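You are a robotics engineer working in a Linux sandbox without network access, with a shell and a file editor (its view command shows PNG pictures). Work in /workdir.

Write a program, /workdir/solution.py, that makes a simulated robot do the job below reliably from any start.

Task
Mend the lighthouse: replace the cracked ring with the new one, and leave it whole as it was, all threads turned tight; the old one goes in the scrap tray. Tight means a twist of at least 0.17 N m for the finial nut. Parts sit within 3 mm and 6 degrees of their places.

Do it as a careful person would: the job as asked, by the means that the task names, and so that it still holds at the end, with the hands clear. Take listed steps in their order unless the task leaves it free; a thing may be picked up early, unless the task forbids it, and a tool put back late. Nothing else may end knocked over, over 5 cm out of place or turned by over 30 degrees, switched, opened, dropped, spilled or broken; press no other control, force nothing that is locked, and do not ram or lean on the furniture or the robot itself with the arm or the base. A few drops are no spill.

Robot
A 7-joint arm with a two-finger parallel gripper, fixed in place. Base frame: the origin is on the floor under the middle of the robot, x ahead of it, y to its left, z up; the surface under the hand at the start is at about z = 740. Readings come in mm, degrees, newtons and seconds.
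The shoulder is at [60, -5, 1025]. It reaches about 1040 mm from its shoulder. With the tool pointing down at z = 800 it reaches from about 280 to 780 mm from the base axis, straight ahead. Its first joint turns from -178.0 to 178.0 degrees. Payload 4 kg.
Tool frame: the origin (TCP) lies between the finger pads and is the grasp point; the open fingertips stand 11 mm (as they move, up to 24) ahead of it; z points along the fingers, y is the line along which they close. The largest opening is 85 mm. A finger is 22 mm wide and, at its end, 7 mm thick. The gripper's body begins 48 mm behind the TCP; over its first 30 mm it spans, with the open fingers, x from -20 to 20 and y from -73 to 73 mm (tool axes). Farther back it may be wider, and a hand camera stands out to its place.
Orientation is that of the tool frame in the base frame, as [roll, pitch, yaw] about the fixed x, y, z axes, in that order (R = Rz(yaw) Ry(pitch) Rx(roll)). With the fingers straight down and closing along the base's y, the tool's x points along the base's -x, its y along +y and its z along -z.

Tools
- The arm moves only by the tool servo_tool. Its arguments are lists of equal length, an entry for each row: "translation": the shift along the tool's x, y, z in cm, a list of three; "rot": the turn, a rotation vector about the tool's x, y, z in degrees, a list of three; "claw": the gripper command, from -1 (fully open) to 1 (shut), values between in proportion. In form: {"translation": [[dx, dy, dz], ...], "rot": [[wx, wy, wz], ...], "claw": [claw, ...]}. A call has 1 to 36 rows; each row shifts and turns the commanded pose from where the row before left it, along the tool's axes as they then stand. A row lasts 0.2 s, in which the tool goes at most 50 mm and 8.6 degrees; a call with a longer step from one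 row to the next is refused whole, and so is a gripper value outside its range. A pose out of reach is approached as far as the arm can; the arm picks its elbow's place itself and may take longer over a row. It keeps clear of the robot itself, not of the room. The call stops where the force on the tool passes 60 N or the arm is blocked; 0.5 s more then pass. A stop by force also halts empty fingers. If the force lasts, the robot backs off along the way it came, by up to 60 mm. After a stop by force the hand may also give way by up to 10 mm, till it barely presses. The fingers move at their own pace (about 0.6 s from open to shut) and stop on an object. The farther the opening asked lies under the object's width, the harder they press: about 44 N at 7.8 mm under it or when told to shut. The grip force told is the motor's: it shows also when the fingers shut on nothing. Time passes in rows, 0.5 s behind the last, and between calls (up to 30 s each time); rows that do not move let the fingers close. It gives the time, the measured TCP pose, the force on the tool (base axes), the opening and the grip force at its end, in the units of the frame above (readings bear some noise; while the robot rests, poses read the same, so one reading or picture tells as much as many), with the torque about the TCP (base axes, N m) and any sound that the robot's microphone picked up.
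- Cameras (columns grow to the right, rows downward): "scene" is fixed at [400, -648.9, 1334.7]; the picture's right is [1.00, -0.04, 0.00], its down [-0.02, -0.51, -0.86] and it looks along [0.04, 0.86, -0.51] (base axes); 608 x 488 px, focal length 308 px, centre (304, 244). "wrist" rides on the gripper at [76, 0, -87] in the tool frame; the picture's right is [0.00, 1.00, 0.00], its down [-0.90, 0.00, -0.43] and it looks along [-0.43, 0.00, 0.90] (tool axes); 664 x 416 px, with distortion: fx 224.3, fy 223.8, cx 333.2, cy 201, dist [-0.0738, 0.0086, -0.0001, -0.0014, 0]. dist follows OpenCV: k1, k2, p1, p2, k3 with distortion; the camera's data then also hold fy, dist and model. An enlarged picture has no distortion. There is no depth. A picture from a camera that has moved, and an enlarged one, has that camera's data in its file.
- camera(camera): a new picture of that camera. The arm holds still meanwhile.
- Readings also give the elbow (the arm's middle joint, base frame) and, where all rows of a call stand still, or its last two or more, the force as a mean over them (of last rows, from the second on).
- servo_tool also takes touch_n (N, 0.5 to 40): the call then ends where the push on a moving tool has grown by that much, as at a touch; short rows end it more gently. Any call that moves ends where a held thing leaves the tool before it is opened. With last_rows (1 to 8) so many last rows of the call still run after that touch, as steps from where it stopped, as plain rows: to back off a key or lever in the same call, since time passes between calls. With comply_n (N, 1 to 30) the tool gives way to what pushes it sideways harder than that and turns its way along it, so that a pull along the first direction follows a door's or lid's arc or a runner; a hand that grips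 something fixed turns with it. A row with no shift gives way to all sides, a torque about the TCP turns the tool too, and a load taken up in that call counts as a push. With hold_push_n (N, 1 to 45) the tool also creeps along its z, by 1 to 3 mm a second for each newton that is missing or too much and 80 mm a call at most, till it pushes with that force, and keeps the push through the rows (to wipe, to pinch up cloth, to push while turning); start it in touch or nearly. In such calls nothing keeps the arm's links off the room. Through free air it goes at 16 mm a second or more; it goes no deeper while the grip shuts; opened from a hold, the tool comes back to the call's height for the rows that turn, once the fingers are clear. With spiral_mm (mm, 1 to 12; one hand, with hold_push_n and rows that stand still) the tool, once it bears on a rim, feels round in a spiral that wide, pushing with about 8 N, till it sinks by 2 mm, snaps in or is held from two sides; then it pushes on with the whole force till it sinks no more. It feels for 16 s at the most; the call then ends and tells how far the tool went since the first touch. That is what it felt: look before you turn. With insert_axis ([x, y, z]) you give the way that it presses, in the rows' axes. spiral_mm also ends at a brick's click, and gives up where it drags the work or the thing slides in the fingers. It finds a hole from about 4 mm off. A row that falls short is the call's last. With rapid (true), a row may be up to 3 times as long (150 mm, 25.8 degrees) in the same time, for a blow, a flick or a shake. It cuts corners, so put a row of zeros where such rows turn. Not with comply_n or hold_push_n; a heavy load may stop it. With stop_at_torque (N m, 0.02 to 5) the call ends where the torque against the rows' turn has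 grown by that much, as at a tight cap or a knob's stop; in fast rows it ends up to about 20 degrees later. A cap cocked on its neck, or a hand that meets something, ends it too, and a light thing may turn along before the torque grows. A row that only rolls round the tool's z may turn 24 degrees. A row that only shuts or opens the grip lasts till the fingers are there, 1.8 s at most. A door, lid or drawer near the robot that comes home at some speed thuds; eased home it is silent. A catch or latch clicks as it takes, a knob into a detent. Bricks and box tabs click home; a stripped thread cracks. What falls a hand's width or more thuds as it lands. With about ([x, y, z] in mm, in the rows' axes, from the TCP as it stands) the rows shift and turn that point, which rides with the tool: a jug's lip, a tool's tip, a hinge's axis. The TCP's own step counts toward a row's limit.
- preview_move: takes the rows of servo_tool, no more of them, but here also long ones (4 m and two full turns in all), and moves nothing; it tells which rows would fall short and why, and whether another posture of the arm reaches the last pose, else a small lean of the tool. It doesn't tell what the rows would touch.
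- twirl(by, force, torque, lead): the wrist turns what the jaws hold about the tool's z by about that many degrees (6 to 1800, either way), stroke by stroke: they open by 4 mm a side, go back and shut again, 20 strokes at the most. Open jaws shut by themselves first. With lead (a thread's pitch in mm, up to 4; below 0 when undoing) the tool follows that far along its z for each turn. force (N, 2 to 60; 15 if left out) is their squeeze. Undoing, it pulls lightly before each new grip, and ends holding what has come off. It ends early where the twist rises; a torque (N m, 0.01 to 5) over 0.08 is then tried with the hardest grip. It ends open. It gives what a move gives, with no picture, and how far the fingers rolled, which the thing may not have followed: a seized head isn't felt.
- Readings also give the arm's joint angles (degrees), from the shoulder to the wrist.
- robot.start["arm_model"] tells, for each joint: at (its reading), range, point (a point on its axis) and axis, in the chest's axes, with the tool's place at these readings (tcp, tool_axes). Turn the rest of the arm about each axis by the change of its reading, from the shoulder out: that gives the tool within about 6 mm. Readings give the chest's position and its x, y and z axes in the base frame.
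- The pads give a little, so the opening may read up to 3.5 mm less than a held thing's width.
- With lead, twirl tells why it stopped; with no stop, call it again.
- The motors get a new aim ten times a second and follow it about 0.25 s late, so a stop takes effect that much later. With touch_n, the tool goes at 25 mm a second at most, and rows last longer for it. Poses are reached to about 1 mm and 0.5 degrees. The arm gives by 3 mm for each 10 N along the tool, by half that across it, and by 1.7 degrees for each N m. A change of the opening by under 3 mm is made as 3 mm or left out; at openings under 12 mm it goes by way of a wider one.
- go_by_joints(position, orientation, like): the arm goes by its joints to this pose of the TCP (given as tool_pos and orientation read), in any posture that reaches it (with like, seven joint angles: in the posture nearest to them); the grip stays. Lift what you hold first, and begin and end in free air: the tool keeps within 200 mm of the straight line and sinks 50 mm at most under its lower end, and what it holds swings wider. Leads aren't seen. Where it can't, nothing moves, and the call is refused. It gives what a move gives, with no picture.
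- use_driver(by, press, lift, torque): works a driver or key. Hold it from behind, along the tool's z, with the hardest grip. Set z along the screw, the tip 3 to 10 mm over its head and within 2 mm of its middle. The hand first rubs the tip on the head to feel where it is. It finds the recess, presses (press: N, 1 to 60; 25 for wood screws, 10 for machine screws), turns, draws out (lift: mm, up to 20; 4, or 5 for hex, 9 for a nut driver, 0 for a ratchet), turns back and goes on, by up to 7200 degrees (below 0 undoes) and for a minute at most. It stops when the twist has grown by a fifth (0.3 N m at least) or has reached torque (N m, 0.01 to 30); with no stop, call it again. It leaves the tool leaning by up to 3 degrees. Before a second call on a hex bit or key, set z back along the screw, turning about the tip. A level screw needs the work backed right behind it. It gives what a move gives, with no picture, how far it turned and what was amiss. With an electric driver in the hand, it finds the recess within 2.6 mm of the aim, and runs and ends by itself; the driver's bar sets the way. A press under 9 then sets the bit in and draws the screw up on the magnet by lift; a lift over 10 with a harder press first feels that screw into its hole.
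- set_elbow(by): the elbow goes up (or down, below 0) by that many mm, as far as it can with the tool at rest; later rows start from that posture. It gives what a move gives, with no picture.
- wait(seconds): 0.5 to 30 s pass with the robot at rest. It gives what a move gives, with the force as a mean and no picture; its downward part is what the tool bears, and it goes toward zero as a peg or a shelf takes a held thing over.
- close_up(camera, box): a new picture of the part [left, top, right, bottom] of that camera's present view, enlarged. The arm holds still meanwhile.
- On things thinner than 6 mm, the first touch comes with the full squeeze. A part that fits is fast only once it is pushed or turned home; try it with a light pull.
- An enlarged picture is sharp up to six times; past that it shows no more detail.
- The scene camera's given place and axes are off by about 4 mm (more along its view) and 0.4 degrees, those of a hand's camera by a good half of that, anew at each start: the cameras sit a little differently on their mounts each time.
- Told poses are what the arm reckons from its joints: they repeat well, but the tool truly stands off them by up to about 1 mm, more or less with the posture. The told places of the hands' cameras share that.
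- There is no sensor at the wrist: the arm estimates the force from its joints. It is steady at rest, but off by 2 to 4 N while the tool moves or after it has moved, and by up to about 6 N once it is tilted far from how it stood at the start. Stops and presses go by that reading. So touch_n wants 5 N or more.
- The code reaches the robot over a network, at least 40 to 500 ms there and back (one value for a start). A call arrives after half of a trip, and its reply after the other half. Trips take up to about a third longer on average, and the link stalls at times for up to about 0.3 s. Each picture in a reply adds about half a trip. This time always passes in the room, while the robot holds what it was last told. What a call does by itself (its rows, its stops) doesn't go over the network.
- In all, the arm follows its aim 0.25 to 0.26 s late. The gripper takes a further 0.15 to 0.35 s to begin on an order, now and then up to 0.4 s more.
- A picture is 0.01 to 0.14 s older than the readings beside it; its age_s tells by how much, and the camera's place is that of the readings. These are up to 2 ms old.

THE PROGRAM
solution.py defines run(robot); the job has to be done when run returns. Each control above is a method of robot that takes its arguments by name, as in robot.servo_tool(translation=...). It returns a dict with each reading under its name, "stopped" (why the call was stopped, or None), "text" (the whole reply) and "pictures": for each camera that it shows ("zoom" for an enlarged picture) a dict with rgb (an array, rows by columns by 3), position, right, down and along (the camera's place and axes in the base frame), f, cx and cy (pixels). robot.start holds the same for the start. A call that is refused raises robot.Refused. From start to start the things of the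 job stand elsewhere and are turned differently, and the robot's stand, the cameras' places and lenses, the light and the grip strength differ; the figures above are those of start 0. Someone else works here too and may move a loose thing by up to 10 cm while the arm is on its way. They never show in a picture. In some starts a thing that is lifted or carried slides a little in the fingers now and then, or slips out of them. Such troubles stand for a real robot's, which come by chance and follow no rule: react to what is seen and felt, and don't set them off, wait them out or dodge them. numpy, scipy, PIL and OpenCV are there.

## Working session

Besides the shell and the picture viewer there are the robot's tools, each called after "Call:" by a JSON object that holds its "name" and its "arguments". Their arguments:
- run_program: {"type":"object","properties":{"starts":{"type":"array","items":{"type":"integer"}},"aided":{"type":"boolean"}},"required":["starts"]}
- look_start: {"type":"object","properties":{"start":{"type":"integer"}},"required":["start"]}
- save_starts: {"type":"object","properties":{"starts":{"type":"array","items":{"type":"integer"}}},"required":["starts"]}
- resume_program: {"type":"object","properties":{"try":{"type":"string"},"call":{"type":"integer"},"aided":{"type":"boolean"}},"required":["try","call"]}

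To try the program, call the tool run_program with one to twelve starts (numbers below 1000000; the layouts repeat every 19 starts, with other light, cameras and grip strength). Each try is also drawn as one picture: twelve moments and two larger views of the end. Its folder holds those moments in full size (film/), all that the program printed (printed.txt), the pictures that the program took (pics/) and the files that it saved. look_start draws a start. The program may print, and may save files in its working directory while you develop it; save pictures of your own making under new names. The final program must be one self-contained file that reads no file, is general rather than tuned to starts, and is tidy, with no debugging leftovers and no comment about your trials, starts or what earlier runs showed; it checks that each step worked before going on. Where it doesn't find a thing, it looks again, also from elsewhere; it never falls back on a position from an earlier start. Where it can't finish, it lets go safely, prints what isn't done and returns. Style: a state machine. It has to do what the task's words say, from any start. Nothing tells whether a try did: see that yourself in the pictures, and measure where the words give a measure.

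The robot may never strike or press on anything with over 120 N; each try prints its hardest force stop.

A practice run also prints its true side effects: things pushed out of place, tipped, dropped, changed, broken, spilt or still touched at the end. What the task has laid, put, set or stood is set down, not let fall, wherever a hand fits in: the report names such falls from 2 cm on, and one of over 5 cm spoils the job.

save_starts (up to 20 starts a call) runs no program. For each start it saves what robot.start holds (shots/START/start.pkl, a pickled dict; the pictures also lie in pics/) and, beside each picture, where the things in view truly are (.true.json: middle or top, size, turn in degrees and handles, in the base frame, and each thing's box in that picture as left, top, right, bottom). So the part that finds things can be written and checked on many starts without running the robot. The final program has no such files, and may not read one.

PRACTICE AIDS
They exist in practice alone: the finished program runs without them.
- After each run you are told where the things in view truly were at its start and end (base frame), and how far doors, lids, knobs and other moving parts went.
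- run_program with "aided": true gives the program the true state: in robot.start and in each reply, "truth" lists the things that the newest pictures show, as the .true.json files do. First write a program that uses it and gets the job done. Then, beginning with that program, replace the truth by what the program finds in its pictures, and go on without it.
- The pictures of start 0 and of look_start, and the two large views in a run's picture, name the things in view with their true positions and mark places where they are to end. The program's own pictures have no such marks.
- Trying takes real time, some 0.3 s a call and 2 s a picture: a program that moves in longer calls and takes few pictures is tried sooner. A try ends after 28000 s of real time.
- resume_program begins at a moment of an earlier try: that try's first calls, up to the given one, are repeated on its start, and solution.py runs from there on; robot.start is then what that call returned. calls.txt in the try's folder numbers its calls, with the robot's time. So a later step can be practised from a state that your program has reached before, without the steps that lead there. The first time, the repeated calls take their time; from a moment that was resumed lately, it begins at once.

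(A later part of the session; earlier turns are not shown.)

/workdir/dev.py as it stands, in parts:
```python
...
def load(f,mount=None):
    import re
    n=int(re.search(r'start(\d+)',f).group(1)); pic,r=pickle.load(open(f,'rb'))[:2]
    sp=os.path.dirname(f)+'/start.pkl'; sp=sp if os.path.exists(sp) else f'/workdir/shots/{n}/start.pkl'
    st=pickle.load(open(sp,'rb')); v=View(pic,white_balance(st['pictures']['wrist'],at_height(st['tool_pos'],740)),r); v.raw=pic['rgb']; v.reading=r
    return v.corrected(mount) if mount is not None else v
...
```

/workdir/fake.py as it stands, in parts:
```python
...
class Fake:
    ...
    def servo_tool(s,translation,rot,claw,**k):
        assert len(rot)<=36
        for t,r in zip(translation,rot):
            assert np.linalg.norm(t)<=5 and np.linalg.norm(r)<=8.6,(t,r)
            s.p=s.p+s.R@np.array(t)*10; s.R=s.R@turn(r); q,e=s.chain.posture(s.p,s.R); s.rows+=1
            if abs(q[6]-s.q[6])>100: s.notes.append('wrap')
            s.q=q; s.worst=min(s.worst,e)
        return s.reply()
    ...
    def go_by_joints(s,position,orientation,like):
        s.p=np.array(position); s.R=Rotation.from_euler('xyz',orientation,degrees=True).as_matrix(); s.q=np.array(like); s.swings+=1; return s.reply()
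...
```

Call:
{"name": "run_program", "arguments": {"starts": [209,210,211,212,213,214,215,216,217,218,219,220]}}

```text
start 209: the program ran to its end; ended at 1019 s after 389 calls; force stops 0; side effects: none; picture: runs/030_start209/film.png
truly, at the start (base frame, mm): tower foot middle [650.0, 266.0, 783.0], turned -90.0 degrees; wide band middle [650.0, 266.0, 809.0], turned -90.0 degrees; ring middle [510.0, 65.0, 753.0], turned -142.0 degrees; narrow band middle [650.0, 266.0, 861.0], turned -90.0 degrees; lamp gallery middle [650.0, 266.0, 889.0], turned -90.0 degrees; lantern glass middle [650.0, 266.0, 897.0], turned -90.0 degrees; lantern roof middle [650.0, 266.0, 920.0], turned -90.0 degrees; finial nut middle [650.0, 266.0, 942.0], turned -90.0 degrees; cracked ring middle [650.0, 266.0, 835.0], turned -90.0 degrees; scrap tray top [576.0, 441.0, 744.0], turned -81.0 degrees
truly, at the end (base frame, mm): tower foot middle [650.0, 267.0, 783.0], turned -90.0 degrees; wide band middle [651.0, 267.0, 809.0], turned -90.0 degrees; ring middle [650.0, 266.0, 835.0], turned 39.0 degrees; narrow band middle [650.0, 267.0, 861.0], turned -84.0 degrees; lamp gallery middle [651.0, 267.0, 889.0], turned -90.0 degrees; lantern glass middle [651.0, 267.0, 897.0], turned -90.0 degrees; lantern roof middle [650.0, 266.0, 920.0], turned -90.0 degrees; finial nut middle [650.0, 267.0, 942.0], turned -30.0 degrees; cracked ring middle [579.0, 439.0, 757.0], turned 142.0 degrees; scrap tray top [576.0, 441.0, 744.0], turned -81.0 degrees; scrap tray middle [576.0, 441.0, 751.0], turned -81.0 degrees; rock base middle [650.0, 251.0, 839.0], turned -90.0 degrees
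The new ring is in, the nut is tight, and the cracked ring is in the scrap tray.

start 210: the program ran to its end; ended at 1001 s after 421 calls; force stops 0; side effects: none; picture: runs/030_start210/film.png
truly, at the start (base frame, mm): tower foot middle [550.0, 216.0, 783.0], turned -90.0 degrees; wide band middle [550.0, 216.0, 809.0], turned -90.0 degrees; ring middle [575.0, -101.0, 753.0], turned 63.0 degrees; narrow band middle [550.0, 216.0, 861.0], turned -90.0 degrees; lamp gallery middle [550.0, 216.0, 889.0], turned -90.0 degrees; lantern glass middle [550.0, 216.0, 897.0], turned -90.0 degrees; lantern roof middle [550.0, 216.0, 920.0], turned -90.0 degrees; finial nut middle [550.0, 216.0, 942.0], turned -90.0 degrees; cracked ring middle [550.0, 216.0, 835.0], turned -90.0 degrees; scrap tray top [556.0, 395.0, 744.0], turned -68.0 degrees; scrap tray middle [556.0, 395.0, 751.0], turned -68.0 degrees
truly, at the end (base frame, mm): tower foot middle [550.0, 217.0, 783.0], turned -90.0 degrees; wide band middle [550.0, 217.0, 809.0], turned -90.0 degrees; ring middle [551.0, 216.0, 835.0], turned 63.0 degrees; narrow band middle [551.0, 217.0, 861.0], turned -89.0 degrees; lamp gallery middle [550.0, 217.0, 889.0], turned -90.0 degrees; lantern glass middle [550.0, 217.0, 897.0], turned -90.0 degrees; lantern roof middle [550.0, 217.0, 920.0], turned -117.0 degrees; finial nut middle [550.0, 217.0, 942.0], turned -18.0 degrees; cracked ring middle [557.0, 395.0, 757.0], turned -51.0 degrees; scrap tray top [556.0, 395.0, 744.0], turned -68.0 degrees; scrap tray middle [556.0, 395.0, 751.0], turned -68.0 degrees; rock base middle [550.0, 201.0, 839.0], turned -90.0 degrees
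pick_up, lantern roof: the fingers did not close on it
The new ring is in, the nut is tight, and the cracked ring is in the scrap tray.

start 211: the program ran to its end; ended at 1003 s after 417 calls; force stops 0; side effects: none; picture: runs/030_start211/film.png
truly, at the start (base frame, mm): tower foot middle [550.0, 266.0, 783.0], turned -90.0 degrees; wide band middle [550.0, 266.0, 809.0], turned -90.0 degrees; ring middle [540.0, 62.0, 753.0], turned -115.0 degrees; narrow band middle [550.0, 266.0, 861.0], turned -90.0 degrees; lamp gallery middle [550.0, 266.0, 889.0], turned -90.0 degrees; lantern glass middle [550.0, 266.0, 897.0], turned -90.0 degrees; lantern roof middle [550.0, 266.0, 920.0], turned -90.0 degrees; finial nut middle [550.0, 266.0, 942.0], turned -90.0 degrees; cracked ring middle [550.0, 266.0, 835.0], turned -90.0 degrees; scrap tray top [563.0, 457.0, 744.0], turned -114.0 degrees
truly, at the end (base frame, mm): tower foot middle [550.0, 267.0, 783.0], turned -90.0 degrees; wide band middle [550.0, 267.0, 809.0], turned -90.0 degrees; ring middle [549.0, 267.0, 835.0], turned -109.0 degrees; narrow band middle [549.0, 267.0, 861.0], turned -90.0 degrees; lamp gallery middle [550.0, 268.0, 889.0], turned -90.0 degrees; lantern glass middle [551.0, 268.0, 897.0], turned -90.0 degrees; lantern roof middle [551.0, 267.0, 920.0], turned -104.0 degrees; finial nut middle [550.0, 267.0, 942.0], turned -38.0 degrees; cracked ring middle [564.0, 459.0, 757.0], turned -61.0 degrees; scrap tray top [563.0, 457.0, 744.0], turned -114.0 degrees; scrap tray middle [563.0, 457.0, 751.0], turned -114.0 degrees; rock base middle [550.0, 251.0, 839.0], turned -90.0 degrees
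set_aside, lantern roof: it slipped out of the fingers
The new ring is in, the nut is tight, and the cracked ring is in the scrap tray.

start 212: the program ran to its end; ended at 979 s after 394 calls; force stops 0; side effects: none; picture: runs/030_start212/film.png
truly, at the start (base frame, mm): tower foot middle [550.0, 116.0, 783.0], turned -90.0 degrees; wide band middle [550.0, 116.0, 809.0], turned -90.0 degrees; ring middle [585.0, -91.0, 753.0], turned 138.0 degrees; narrow band middle [550.0, 116.0, 861.0], turned -90.0 degrees; lamp gallery middle [550.0, 116.0, 889.0], turned -90.0 degrees; lantern glass middle [550.0, 116.0, 897.0], turned -90.0 degrees; lantern roof middle [550.0, 116.0, 920.0], turned -90.0 degrees; finial nut middle [550.0, 116.0, 942.0], turned -90.0 degrees; cracked ring middle [550.0, 116.0, 835.0], turned -90.0 degrees; scrap tray top [553.0, 349.0, 744.0], turned -125.0 degrees
truly, at the end (base frame, mm): tower foot middle [550.0, 117.0, 783.0], turned -90.0 degrees; wide band middle [550.0, 117.0, 809.0], turned -90.0 degrees; ring middle [551.0, 118.0, 835.0], turned 147.0 degrees; narrow band middle [550.0, 118.0, 861.0], turned -90.0 degrees; lamp gallery middle [551.0, 118.0, 889.0], turned -89.0 degrees; lantern glass middle [551.0, 117.0, 897.0], turned -90.0 degrees; lantern roof middle [550.0, 117.0, 920.0], turned -90.0 degrees; finial nut middle [550.0, 117.0, 942.0], turned -28.0 degrees; cracked ring middle [553.0, 348.0, 757.0], turned -73.0 degrees; scrap tray top [553.0, 349.0, 744.0], turned -125.0 degrees; scrap tray middle [553.0, 349.0, 751.0], turned -125.0 degrees; rock base middle [550.0, 101.0, 839.0], turned -90.0 degrees
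The new ring is in, the nut is tight, and the cracked ring is in the scrap tray.

start 213: the program ran to its end; ended at 992 s after 394 calls; force stops 0; side effects: none; picture: runs/030_start213/film.png
truly, at the start (base frame, mm): tower foot middle [550.0, 316.0, 783.0], turned -90.0 degrees; wide band middle [550.0, 316.0, 809.0], turned -90.0 degrees; ring middle [549.0, 98.0, 753.0], turned 144.0 degrees; narrow band middle [550.0, 316.0, 861.0], turned -90.0 degrees; lamp gallery middle [550.0, 316.0, 889.0], turned -90.0 degrees; lantern glass middle [550.0, 316.0, 897.0], turned -90.0 degrees; lantern roof middle [550.0, 316.0, 920.0], turned -90.0 degrees; finial nut middle [550.0, 316.0, 942.0], turned -90.0 degrees; cracked ring middle [550.0, 316.0, 835.0], turned -90.0 degrees; scrap tray top [518.0, 523.0, 744.0], turned -61.0 degrees
truly, at the end (base frame, mm): tower foot middle [551.0, 317.0, 783.0], turned -90.0 degrees; wide band middle [551.0, 317.0, 809.0], turned -90.0 degrees; ring middle [551.0, 317.0, 835.0], turned 140.0 degrees; narrow band middle [551.0, 316.0, 861.0], turned -91.0 degrees; lamp gallery middle [550.0, 316.0, 889.0], turned -90.0 degrees; lantern glass middle [550.0, 316.0, 897.0], turned -90.0 degrees; lantern roof middle [550.0, 316.0, 920.0], turned -91.0 degrees; finial nut middle [550.0, 317.0, 942.0], turned -37.0 degrees; cracked ring middle [519.0, 523.0, 757.0], turned -110.0 degrees; scrap tray top [518.0, 523.0, 744.0], turned -61.0 degrees; scrap tray middle [518.0, 523.0, 751.0], turned -61.0 degrees; rock base middle [550.0, 301.0, 839.0], turned -90.0 degrees
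The new ring is in, the nut is tight, and the cracked ring is in the scrap tray.

start 214: the program ran to its end; ended at 951 s after 388 calls; force stops 0; side effects: none; picture: runs/030_start214/film.png
truly, at the start (base frame, mm): tower foot middle [600.0, 216.0, 783.0], turned -90.0 degrees; wide band middle [600.0, 216.0, 809.0], turned -90.0 degrees; ring middle [726.0, 5.0, 753.0], turned -50.0 degrees; narrow band middle [600.0, 216.0, 861.0], turned -90.0 degrees; lamp gallery middle [600.0, 216.0, 889.0], turned -90.0 degrees; lantern glass middle [600.0, 216.0, 897.0], turned -90.0 degrees; lantern roof middle [600.0, 216.0, 920.0], turned -90.0 degrees; finial nut middle [600.0, 216.0, 942.0], turned -90.0 degrees; cracked ring middle [600.0, 216.0, 835.0], turned -90.0 degrees; scrap tray top [684.0, 383.0, 744.0], turned -79.0 degrees
truly, at the end (base frame, mm): tower foot middle [600.0, 217.0, 783.0], turned -90.0 degrees; wide band middle [600.0, 217.0, 809.0], turned -90.0 degrees; ring middle [600.0, 216.0, 835.0], turned 117.0 degrees; narrow band middle [600.0, 217.0, 861.0], turned -87.0 degrees; lamp gallery middle [600.0, 217.0, 889.0], turned -90.0 degrees; lantern glass middle [601.0, 217.0, 897.0], turned -90.0 degrees; lantern roof middle [600.0, 216.0, 920.0], turned -87.0 degrees; finial nut middle [600.0, 217.0, 942.0], turned -20.0 degrees; cracked ring middle [685.0, 383.0, 757.0], turned 155.0 degrees; scrap tray top [684.0, 383.0, 744.0], turned -79.0 degrees; scrap tray middle [684.0, 383.0, 751.0], turned -79.0 degrees; rock base middle [600.0, 201.0, 839.0], turned -90.0 degrees
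The new ring is in, the nut is tight, and the cracked ring is in the scrap tray.

start 215: the program ran to its end; ended at 988 s after 386 calls; force stops 0; side effects: none; picture: runs/030_start215/film.png
truly, at the start (base frame, mm): tower foot middle [600.0, 166.0, 783.0], turned -90.0 degrees; wide band middle [600.0, 166.0, 809.0], turned -90.0 degrees; ring middle [533.0, -41.0, 753.0], turned -139.0 degrees; narrow band middle [600.0, 166.0, 861.0], turned -90.0 degrees; lamp gallery middle [600.0, 166.0, 889.0], turned -90.0 degrees; lantern glass middle [600.0, 166.0, 897.0], turned -90.0 degrees; lantern roof middle [600.0, 166.0, 920.0], turned -90.0 degrees; finial nut middle [600.0, 166.0, 942.0], turned -90.0 degrees; cracked ring middle [600.0, 166.0, 835.0], turned -90.0 degrees; scrap tray top [489.0, 339.0, 744.0], turned -86.0 degrees; scrap tray middle [489.0, 339.0, 751.0], turned -86.0 degrees
truly, at the end (base frame, mm): tower foot middle [600.0, 167.0, 783.0], turned -90.0 degrees; wide band middle [601.0, 167.0, 809.0], turned -90.0 degrees; ring middle [600.0, 166.0, 835.0], turned -141.0 degrees; narrow band middle [601.0, 167.0, 861.0], turned -89.0 degrees; lamp gallery middle [601.0, 167.0, 889.0], turned -90.0 degrees; lantern glass middle [601.0, 167.0, 897.0], turned -90.0 degrees; lantern roof middle [601.0, 167.0, 920.0], turned -90.0 degrees; finial nut middle [600.0, 167.0, 942.0], turned -29.0 degrees; cracked ring middle [491.0, 338.0, 757.0], turned -34.0 degrees; scrap tray top [489.0, 339.0, 744.0], turned -86.0 degrees; scrap tray middle [489.0, 339.0, 751.0], turned -86.0 degrees; rock base middle [600.0, 151.0, 839.0], turned -90.0 degrees
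The new ring is in, the nut is tight, and the cracked ring is in the scrap tray.

start 216: the program ran to its end; ended at 1060 s after 407 calls; force stops 0; side effects: none; picture: runs/030_start216/film.png
truly, at the start (base frame, mm): tower foot middle [600.0, 216.0, 783.0], turned -90.0 degrees; wide band middle [600.0, 216.0, 809.0], turned -90.0 degrees; ring middle [531.0, -41.0, 753.0], turned 117.0 degrees; narrow band middle [600.0, 216.0, 861.0], turned -90.0 degrees; lamp gallery middle [600.0, 216.0, 889.0], turned -90.0 degrees; lantern glass middle [600.0, 216.0, 897.0], turned -90.0 degrees; lantern roof middle [600.0, 216.0, 920.0], turned -90.0 degrees; finial nut middle [600.0, 216.0, 942.0], turned -90.0 degrees; cracked ring middle [600.0, 216.0, 835.0], turned -90.0 degrees; scrap tray top [617.0, 415.0, 744.0], turned -109.0 degrees
truly, at the end (base frame, mm): tower foot middle [601.0, 217.0, 783.0], turned -90.0 degrees; wide band middle [601.0, 217.0, 809.0], turned -90.0 degrees; ring middle [601.0, 216.0, 835.0], turned 108.0 degrees; narrow band middle [599.0, 217.0, 861.0], turned -90.0 degrees; lamp gallery middle [601.0, 217.0, 889.0], turned -86.0 degrees; lantern glass middle [601.0, 218.0, 897.0], turned -87.0 degrees; lantern roof middle [601.0, 217.0, 920.0], turned -90.0 degrees; finial nut middle [600.0, 217.0, 942.0], turned -23.0 degrees; cracked ring middle [616.0, 417.0, 757.0], turned -61.0 degrees; scrap tray top [617.0, 415.0, 744.0], turned -109.0 degrees; scrap tray middle [617.0, 415.0, 751.0], turned -109.0 degrees; rock base middle [600.0, 201.0, 839.0], turned -90.0 degrees
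The new ring is in, the nut is tight, and the cracked ring is in the scrap tray.

start 217: the program ran to its end; ended at 1065 s after 398 calls; force stops 0; side effects: none; picture: runs/030_start217/film.png
truly, at the start (base frame, mm): tower foot middle [266.0, -550.0, 783.0], turned 180.0 degrees; wide band middle [266.0, -550.0, 809.0], turned 180.0 degrees; ring middle [58.0, -608.0, 753.0], turned 178.0 degrees; narrow band middle [266.0, -550.0, 861.0], turned 180.0 degrees; lamp gallery middle [266.0, -550.0, 889.0], turned 180.0 degrees; lantern glass middle [266.0, -550.0, 897.0], turned 180.0 degrees; lantern roof middle [266.0, -550.0, 920.0], turned 180.0 degrees; finial nut middle [266.0, -550.0, 942.0], turned 180.0 degrees; cracked ring middle [266.0, -550.0, 835.0], turned 180.0 degrees; scrap tray top [449.0, -557.0, 744.0], turned -171.0 degrees; rock base middle [250.0, -550.0, 839.0], turned 180.0 degrees; scrap tray middle [449.0, -557.0, 751.0], turned -171.0 degrees
truly, at the end (base frame, mm): tower foot middle [267.0, -550.0, 783.0], turned -180.0 degrees; wide band middle [267.0, -550.0, 809.0], turned -180.0 degrees; ring middle [266.0, -550.0, 835.0], turned -59.0 degrees; narrow band middle [267.0, -549.0, 861.0], turned -179.0 degrees; lamp gallery middle [267.0, -550.0, 889.0], turned -179.0 degrees; lantern glass middle [267.0, -550.0, 897.0], turned -179.0 degrees; lantern roof middle [266.0, -550.0, 920.0], turned -179.0 degrees; finial nut middle [267.0, -550.0, 942.0], turned -113.0 degrees; cracked ring middle [449.0, -558.0, 757.0], turned 70.0 degrees; scrap tray top [449.0, -557.0, 744.0], turned -171.0 degrees; scrap tray middle [449.0, -557.0, 751.0], turned -171.0 degrees; rock base middle [251.0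, -550.0, 839.0], turned -180.0 degrees
The new ring is in, the nut is tight, and the cracked ring is in the scrap tray.

start 218: the program ran to its end; ended at 1014 s after 411 calls; force stops 0; side effects: none; picture: runs/030_start218/film.png
truly, at the start (base frame, mm): tower foot middle [550.0, 166.0, 783.0], turned -90.0 degrees; wide band middle [550.0, 166.0, 809.0], turned -90.0 degrees; ring middle [408.0, 79.0, 753.0], turned 42.0 degrees; narrow band middle [550.0, 166.0, 861.0], turned -90.0 degrees; lamp gallery middle [550.0, 166.0, 889.0], turned -90.0 degrees; lantern glass middle [550.0, 166.0, 897.0], turned -90.0 degrees; lantern roof middle [550.0, 166.0, 920.0], turned -90.0 degrees; finial nut middle [550.0, 166.0, 942.0], turned -90.0 degrees; cracked ring middle [550.0, 166.0, 835.0], turned -90.0 degrees; scrap tray top [616.0, 362.0, 744.0], turned -106.0 degrees
truly, at the end (base frame, mm): tower foot middle [550.0, 167.0, 783.0], turned -90.0 degrees; wide band middle [550.0, 167.0, 809.0], turned -90.0 degrees; ring middle [549.0, 167.0, 835.0], turned 3.0 degrees; narrow band middle [551.0, 167.0, 861.0], turned -90.0 degrees; lamp gallery middle [550.0, 167.0, 889.0], turned -90.0 degrees; lantern glass middle [550.0, 168.0, 897.0], turned -90.0 degrees; lantern roof middle [551.0, 167.0, 920.0], turned -89.0 degrees; finial nut middle [550.0, 167.0, 942.0], turned 23.0 degrees; cracked ring middle [615.0, 362.0, 757.0], turned -61.0 degrees; scrap tray top [616.0, 362.0, 744.0], turned -106.0 degrees; scrap tray middle [616.0, 362.0, 751.0], turned -106.0 degrees; rock base middle [550.0, 151.0, 839.0], turned -90.0 degrees
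pick_up, finial nut: the fingers did not close on it
The new ring is in, the nut is tight, and the cracked ring is in the scrap tray.

start 219: the program ran to its end; ended at 1042 s after 400 calls; force stops 0; side effects: none; picture: runs/030_start219/film.png
truly, at the start (base frame, mm): tower foot middle [600.0, 116.0, 783.0], turned -90.0 degrees; wide band middle [600.0, 116.0, 809.0], turned -90.0 degrees; ring middle [544.0, -140.0, 753.0], turned -92.0 degrees; narrow band middle [600.0, 116.0, 861.0], turned -90.0 degrees; lamp gallery middle [600.0, 116.0, 889.0], turned -90.0 degrees; lantern glass middle [600.0, 116.0, 897.0], turned -90.0 degrees; lantern roof middle [600.0, 116.0, 920.0], turned -90.0 degrees; finial nut middle [600.0, 116.0, 942.0], turned -90.0 degrees; cracked ring middle [600.0, 116.0, 835.0], turned -90.0 degrees; scrap tray top [534.0, 301.0, 744.0], turned -94.0 degrees; rock base middle [600.0, 100.0, 839.0], turned -90.0 degrees; scrap tray middle [534.0, 301.0, 751.0], turned -94.0 degrees
truly, at the end (base frame, mm): tower foot middle [600.0, 117.0, 783.0], turned -90.0 degrees; wide band middle [600.0, 117.0, 809.0], turned -90.0 degrees; ring middle [600.0, 116.0, 835.0], turned -79.0 degrees; narrow band middle [601.0, 117.0, 861.0], turned -89.0 degrees; lamp gallery middle [600.0, 117.0, 889.0], turned -90.0 degrees; lantern glass middle [600.0, 118.0, 897.0], turned -90.0 degrees; lantern roof middle [600.0, 117.0, 920.0], turned -90.0 degrees; finial nut middle [600.0, 117.0, 942.0], turned -29.0 degrees; cracked ring middle [535.0, 301.0, 757.0], turned -35.0 degrees; scrap tray top [534.0, 301.0, 744.0], turned -94.0 degrees; scrap tray middle [534.0, 301.0, 751.0], turned -94.0 degrees; rock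 base middle [600.0, 101.0, 839.0], turned -90.0 degrees
The new ring is in, the nut is tight, and the cracked ring is in the scrap tray.

start 220: the program ran to its end; ended at 927 s after 369 calls; force stops 0; side effects: none; picture: runs/030_start220/film.png
truly, at the start (base frame, mm): tower foot middle [550.0, 166.0, 783.0], turned -90.0 degrees; wide band middle [550.0, 166.0, 809.0], turned -90.0 degrees; ring middle [631.0, -45.0, 753.0], turned 168.0 degrees; narrow band middle [550.0, 166.0, 861.0], turned -90.0 degrees; lamp gallery middle [550.0, 166.0, 889.0], turned -90.0 degrees; lantern glass middle [550.0, 166.0, 897.0], turned -90.0 degrees; lantern roof middle [550.0, 166.0, 920.0], turned -90.0 degrees; finial nut middle [550.0, 166.0, 942.0], turned -90.0 degrees; cracked ring middle [550.0, 166.0, 835.0], turned -90.0 degrees; scrap tray top [605.0, 376.0, 744.0], turned -63.0 degrees; rock base middle [550.0, 150.0, 839.0], turned -90.0 degrees
truly, at the end (base frame, mm): tower foot middle [550.0, 167.0, 783.0], turned -90.0 degrees; wide band middle [551.0, 167.0, 809.0], turned -90.0 degrees; ring middle [550.0, 166.0, 835.0], turned 176.0 degrees; narrow band middle [550.0, 167.0, 861.0], turned -89.0 degrees; lamp gallery middle [551.0, 167.0, 889.0], turned -90.0 degrees; lantern glass middle [551.0, 167.0, 897.0], turned -90.0 degrees; lantern roof middle [551.0, 166.0, 920.0], turned -89.0 degrees; finial nut middle [550.0, 167.0, 942.0], turned -24.0 degrees; cracked ring middle [605.0, 376.0, 757.0], turned -99.0 degrees; scrap tray top [605.0, 376.0, 744.0], turned -63.0 degrees; scrap tray middle [605.0, 376.0, 751.0], turned -63.0 degrees; rock base middle [550.0, 151.0, 839.0], turned -90.0 degrees
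The new ring is in, the nut is tight, and the cracked ring is in the scrap tray.
```

```bash
cd /workdir && cp solution.py final_030.py && awk '/== .* tighten/,/== .* inspect/' runs/026_start122/log.txt | cut -c1-260; python - <<'E'
import glob,pickle
for d in sorted(glob.glob('/workdir/runs/026_*')):
    g=[pickle.load(open(f,'rb'))[1] for f in sorted(glob.glob(d+'/v*.pkl'))]
    print(d[-3:],sorted({round(r['grip_force']) for r in g if r['grip_force']>5}))
E
```

```text
== [331] t=697.7 tighten finial nut  stack 6
   [334] see finial nut ok sup 1.00 col 0.85 foot [ 266.09 -550.38  936.19] moved [-0.35 -0.15  5.97] err [ 0.1 -0.4  0.2] lean 0.0/0
      [341] twirl t=770.3 tcp [266.0, -550.1, 961.9] w 37.6 F [0.1, 0.9, -0.7]: fingers rolled: 850.0
   [344] see finial nut ok sup 0.97 col 0.82 foot [ 266.23 -549.88  933.88] moved [-0.21  0.34  3.67] err [ 0.2  0.1 -0.1] lean 0.0/0
      [346] twirl t=834.6 tcp [266.6, -550.4, 959.6] w 37.6 F [1.3, 0.3, -1.4]: fingers rolled: 720.0
   [349] see finial nut ok sup 0.94 col 0.80 foot [ 266.23 -549.92  931.79] moved [-0.21  0.3   1.58] err [ 0.2  0.1 -0.2] lean 0.0/0
      [351] twirl t=899.2 tcp [266.3, -550.5, 957.2] w 37.6 F [-1.6, 1.4, 0.2]: fingers rolled: 720.0
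   [354] see finial nut ok sup 0.95 col 0.81 foot [ 266.41 -549.84  929.91] moved [-0.03  0.39 -0.3 ] err [-0.6  0.2 -0.1] lean 0.0/0
      [355] twirl t=928.7 tcp [266.8, -550.1, 956.0] w 37.6 F [2.6, 1.4, -1.5]: fingers rolled: 62.0 / stopped: the twist at the wrist rose to the torque asked for
   [358] see finial nut ok sup 0.99 col 0.76 foot [ 266.72 -550.38  929.99] moved [ 0.28 -0.15 -0.22] err [-0.3 -0.4 -0. ] lean 0.0/0
      [362] twirl t=946.0 tcp [266.6, -550.2, 957.3] w 37.6 F [-0.5, -0.1, -1.3]: fingers rolled: 1.0 / stopped: the twist at the wrist rose to the torque asked for
   [365] see finial nut ok sup 0.99 col 0.70 foot [ 266.76 -550.3   930.01] moved [ 0.32 -0.08 -0.2 ] err [-0.2 -0.3  0. ] lean 0.0/0
== [369] t=955.7 inspect finial nut  stack 6
121 [27, 28, 30, 31]
122 [33, 35, 36, 39, 40]
123 [31, 33, 36]
124 [27, 28, 29, 33]
125 [18, 19, 30, 31, 32, 34]
126 [28, 32, 33, 34]
127 [38, 40, 44]
128 [36, 38, 39, 42]
129 [34, 35, 39]
130 [34, 36, 37, 40]
131 [30, 31, 32, 36]
132 [30, 31, 33, 36, 37]
```

View /workdir/runs/030_start211/film.png

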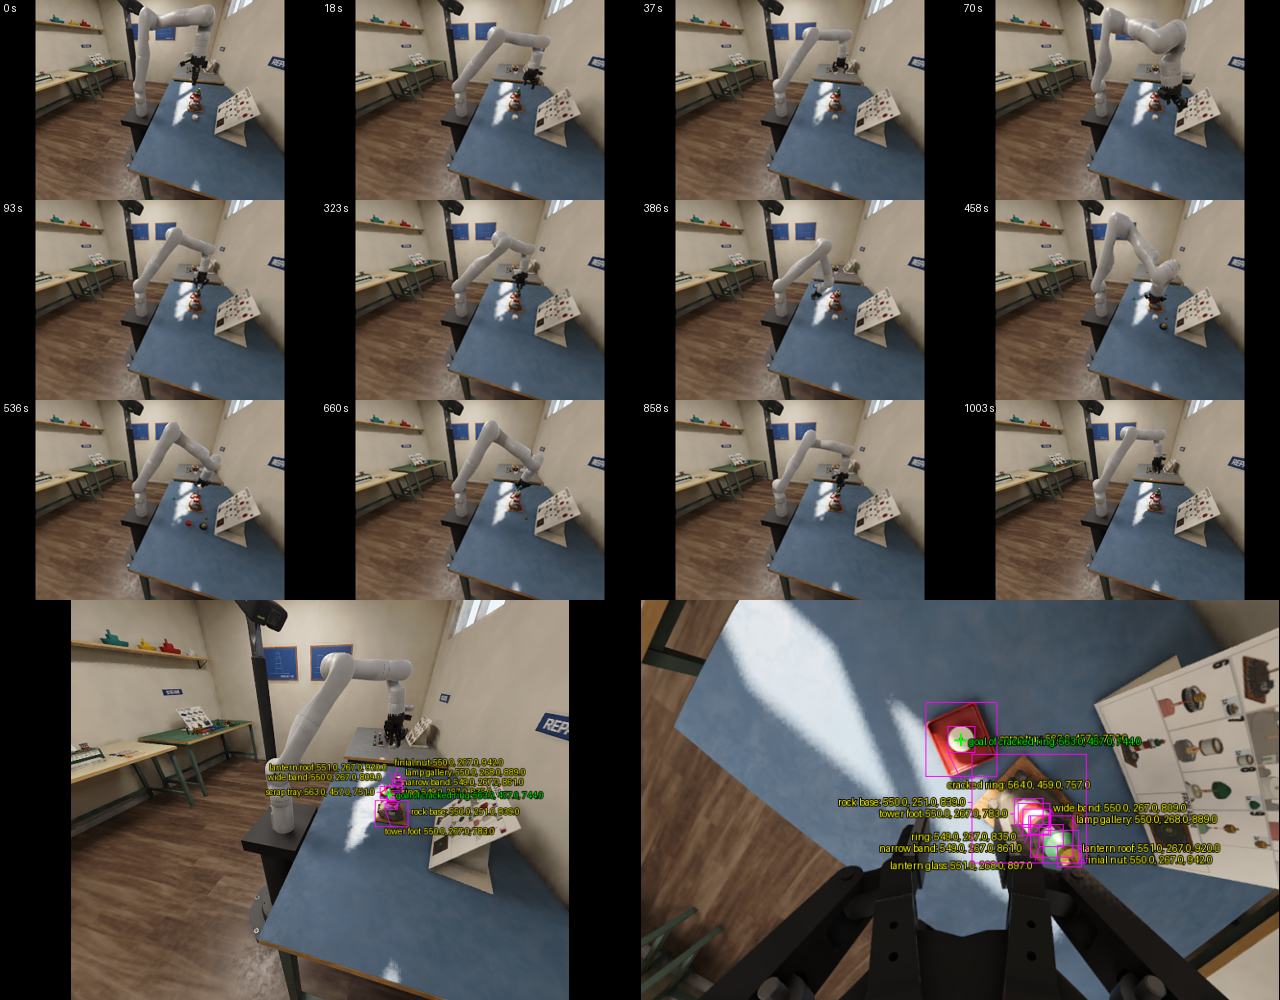

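```bash
cd /workdir && tail -n1 runs/030_start2*/calls.txt | paste - - - | cut -c1-90; cat > probe.py <<'E'
import numpy as np
from scipy.spatial.transform import Rotation as R
def run(robot):
    r = robot.camera(camera='wrist')
    def nut(r): return [t for t in r['truth'] if t['name'] == 'finial nut'][0]
    c = np.array(nut(r)['centre'], float); r = robot.wait(seconds=0.5)
    yaw = r['orientation'][2]
    r = robot.go_by_joints(position=[c[0], c[1], 1040], orientation=[180, 0, yaw], like=r['joint angles'])
    claw = lambda w: 1 - 2 * w / 85
    def step(d, n, w, rot=0):
        A = R.from_euler('xyz', r['orientation'], degrees=True).as_matrix()
        return robot.servo_tool(translation=[(np.array(d) @ A / 10 / n).tolist()] * n, rot=[[0, 0, rot / n]] * n, claw=[claw(w)] * n)
    r = step([0, 0, 0], 1, 42)
    t = np.array([c[0], c[1], 957.0])
    r = step(t + [0, 0, 15] - r['tool_pos'], 8, 42)
    r = step(t - r['tool_pos'], 5, 42)
    for _ in range(3): r = step(0.7 * (t - r['tool_pos']), 1, 42)
    free = []
    for _ in range(4):
        r = step([0, 0, 0], 2, 42, 3); free.append(r['ft_torque'][2])
    print('free roll Tz', free, 'nut', {k: v for k, v in nut(robot.camera(camera='wrist')).items() if k != 'box'})
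    r = step([0, 0, 0], 1, 0); print('grip', r['width'], r['grip_force'])
    for k in range(8):
        r = step([0, 0, 0], 2, 0, 1.5)
        n = nut(robot.camera(camera='wrist'))
        print('roll %.1f twist %.2f nut turn %s' % (1.5 * (k + 1), r['ft_torque'][2] - np.mean(free), n.get('turn', n.get('yaw'))))
    r = step([0, 0, 0], 1, 42); r = step([0, 0, 50], 4, 42)
E
cp probe.py solution.py
```

```text
==> runs/030_start209/calls.txt <==	389 1019.2 s close_up	
==> runs/030_start210/calls.txt <==	421 1000.9 s close_up	
==> runs/030_start211/calls.txt <==	417 1002.4 s close_up	
==> runs/030_start212/calls.txt <==	394 978.9 s close_up	
==> runs/030_start213/calls.txt <==	394 991.5 s close_up	
==> runs/030_start214/calls.txt <==	388 950.7 s close_up	
==> runs/030_start215/calls.txt <==	386 988.3 s close_up	
==> runs/030_start216/calls.txt <==	407 1060.2 s close_up	
==> runs/030_start217/calls.txt <==	398 1064.7 s close_up	
==> runs/030_start218/calls.txt <==	411 1013.8 s close_up	
==> runs/030_start219/calls.txt <==	400 1042.3 s close_up	
==> runs/030_start220/calls.txt <==	369 926.9 s close_up	
```

Call:
{"name": "resume_program", "arguments": {"try": "030_start220", "call": 369, "aided": true}}

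```text
start 220: the program ran to its end; ended at 954 s after 33 calls; force stops 0; side effects: none; picture: runs/031_start220/film.png
truly, at the start (base frame, mm): tower foot middle [550.0, 166.0, 783.0], turned -90.0 degrees; wide band middle [550.0, 166.0, 809.0], turned -90.0 degrees; ring middle [631.0, -45.0, 753.0], turned 168.0 degrees; narrow band middle [550.0, 166.0, 861.0], turned -90.0 degrees; lamp gallery middle [550.0, 166.0, 889.0], turned -90.0 degrees; lantern glass middle [550.0, 166.0, 897.0], turned -90.0 degrees; lantern roof middle [550.0, 166.0, 920.0], turned -90.0 degrees; finial nut middle [550.0, 166.0, 942.0], turned -90.0 degrees; cracked ring middle [550.0, 166.0, 835.0], turned -90.0 degrees; scrap tray top [605.0, 376.0, 744.0], turned -63.0 degrees; rock base middle [550.0, 150.0, 839.0], turned -90.0 degrees
truly, at the end (base frame, mm): tower foot middle [550.0, 167.0, 783.0], turned -90.0 degrees; wide band middle [551.0, 167.0, 809.0], turned -90.0 degrees; ring middle [550.0, 166.0, 835.0], turned 176.0 degrees; narrow band middle [550.0, 167.0, 861.0], turned -89.0 degrees; lamp gallery middle [551.0, 167.0, 889.0], turned -90.0 degrees; lantern glass middle [551.0, 167.0, 897.0], turned -90.0 degrees; lantern roof middle [551.0, 166.0, 920.0], turned -89.0 degrees; finial nut middle [550.0, 167.0, 942.0], turned -25.0 degrees; cracked ring middle [605.0, 376.0, 757.0], turned -99.0 degrees; scrap tray top [605.0, 376.0, 744.0], turned -63.0 degrees; rock base middle [550.0, 151.0, 839.0], turned -90.0 degrees; scrap tray middle [605.0, 376.0, 751.0], turned -63.0 degrees; leaflet middle [799.0, -147.0, 873.0], turned -93.0 degrees
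free roll Tz [0.14, 0.13, 0.12, 0.08] nut {'name': 'finial nut', 'centre': [550.0, 167.0, 942.0], 'size': [25.0, 25.0, 24.0], 'yaw': -24.0, 'tilt': 0, 'foot_top_z': [930.0, 954.0]}
grip 24.8 33.4
roll 1.5 twist 0.04 nut turn -24.0
roll 3.0 twist 0.07 nut turn -24.0
roll 4.5 twist 0.03 nut turn -24.0
roll 6.0 twist 0.06 nut turn -24.0
roll 7.5 twist 0.09 nut turn -24.0
roll 9.0 twist 0.09 nut turn -24.0
roll 10.5 twist 0.07 nut turn -24.0
roll 12.0 twist 0.06 nut turn -25.0
```

```bash
cd /workdir && ls runs | cut -c1-3 | uniq | tr '\n' ' '; grep -l -i -E "roll|twist" runs/00*/printed.txt runs/01[0-5]*/printed.txt runs/01[0-5]*/log.txt 2>/dev/null | head -30; for f in $(grep -l -i -E "twist at the wrist" runs/00*/printed.txt 2>/dev/null| head -5); do echo "## $f"; grep -i -A14 -m1 "twist at the wrist" $f | cut -c1-220; done
```

```text
002 003 004 005 006 007 008 009 010 011 012 015 016 017 018 019 020 021 022 023 024 025 026 027 028 029 030 031 runs/004_start0/printed.txt
runs/005_start0/printed.txt
runs/006_start0/printed.txt
runs/007_start2/printed.txt
runs/007_start5/printed.txt
runs/007_start9/printed.txt
runs/011_start0/log.txt
runs/012_start0/log.txt
runs/015_start0/log.txt
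runs/015_start9/log.txt
```

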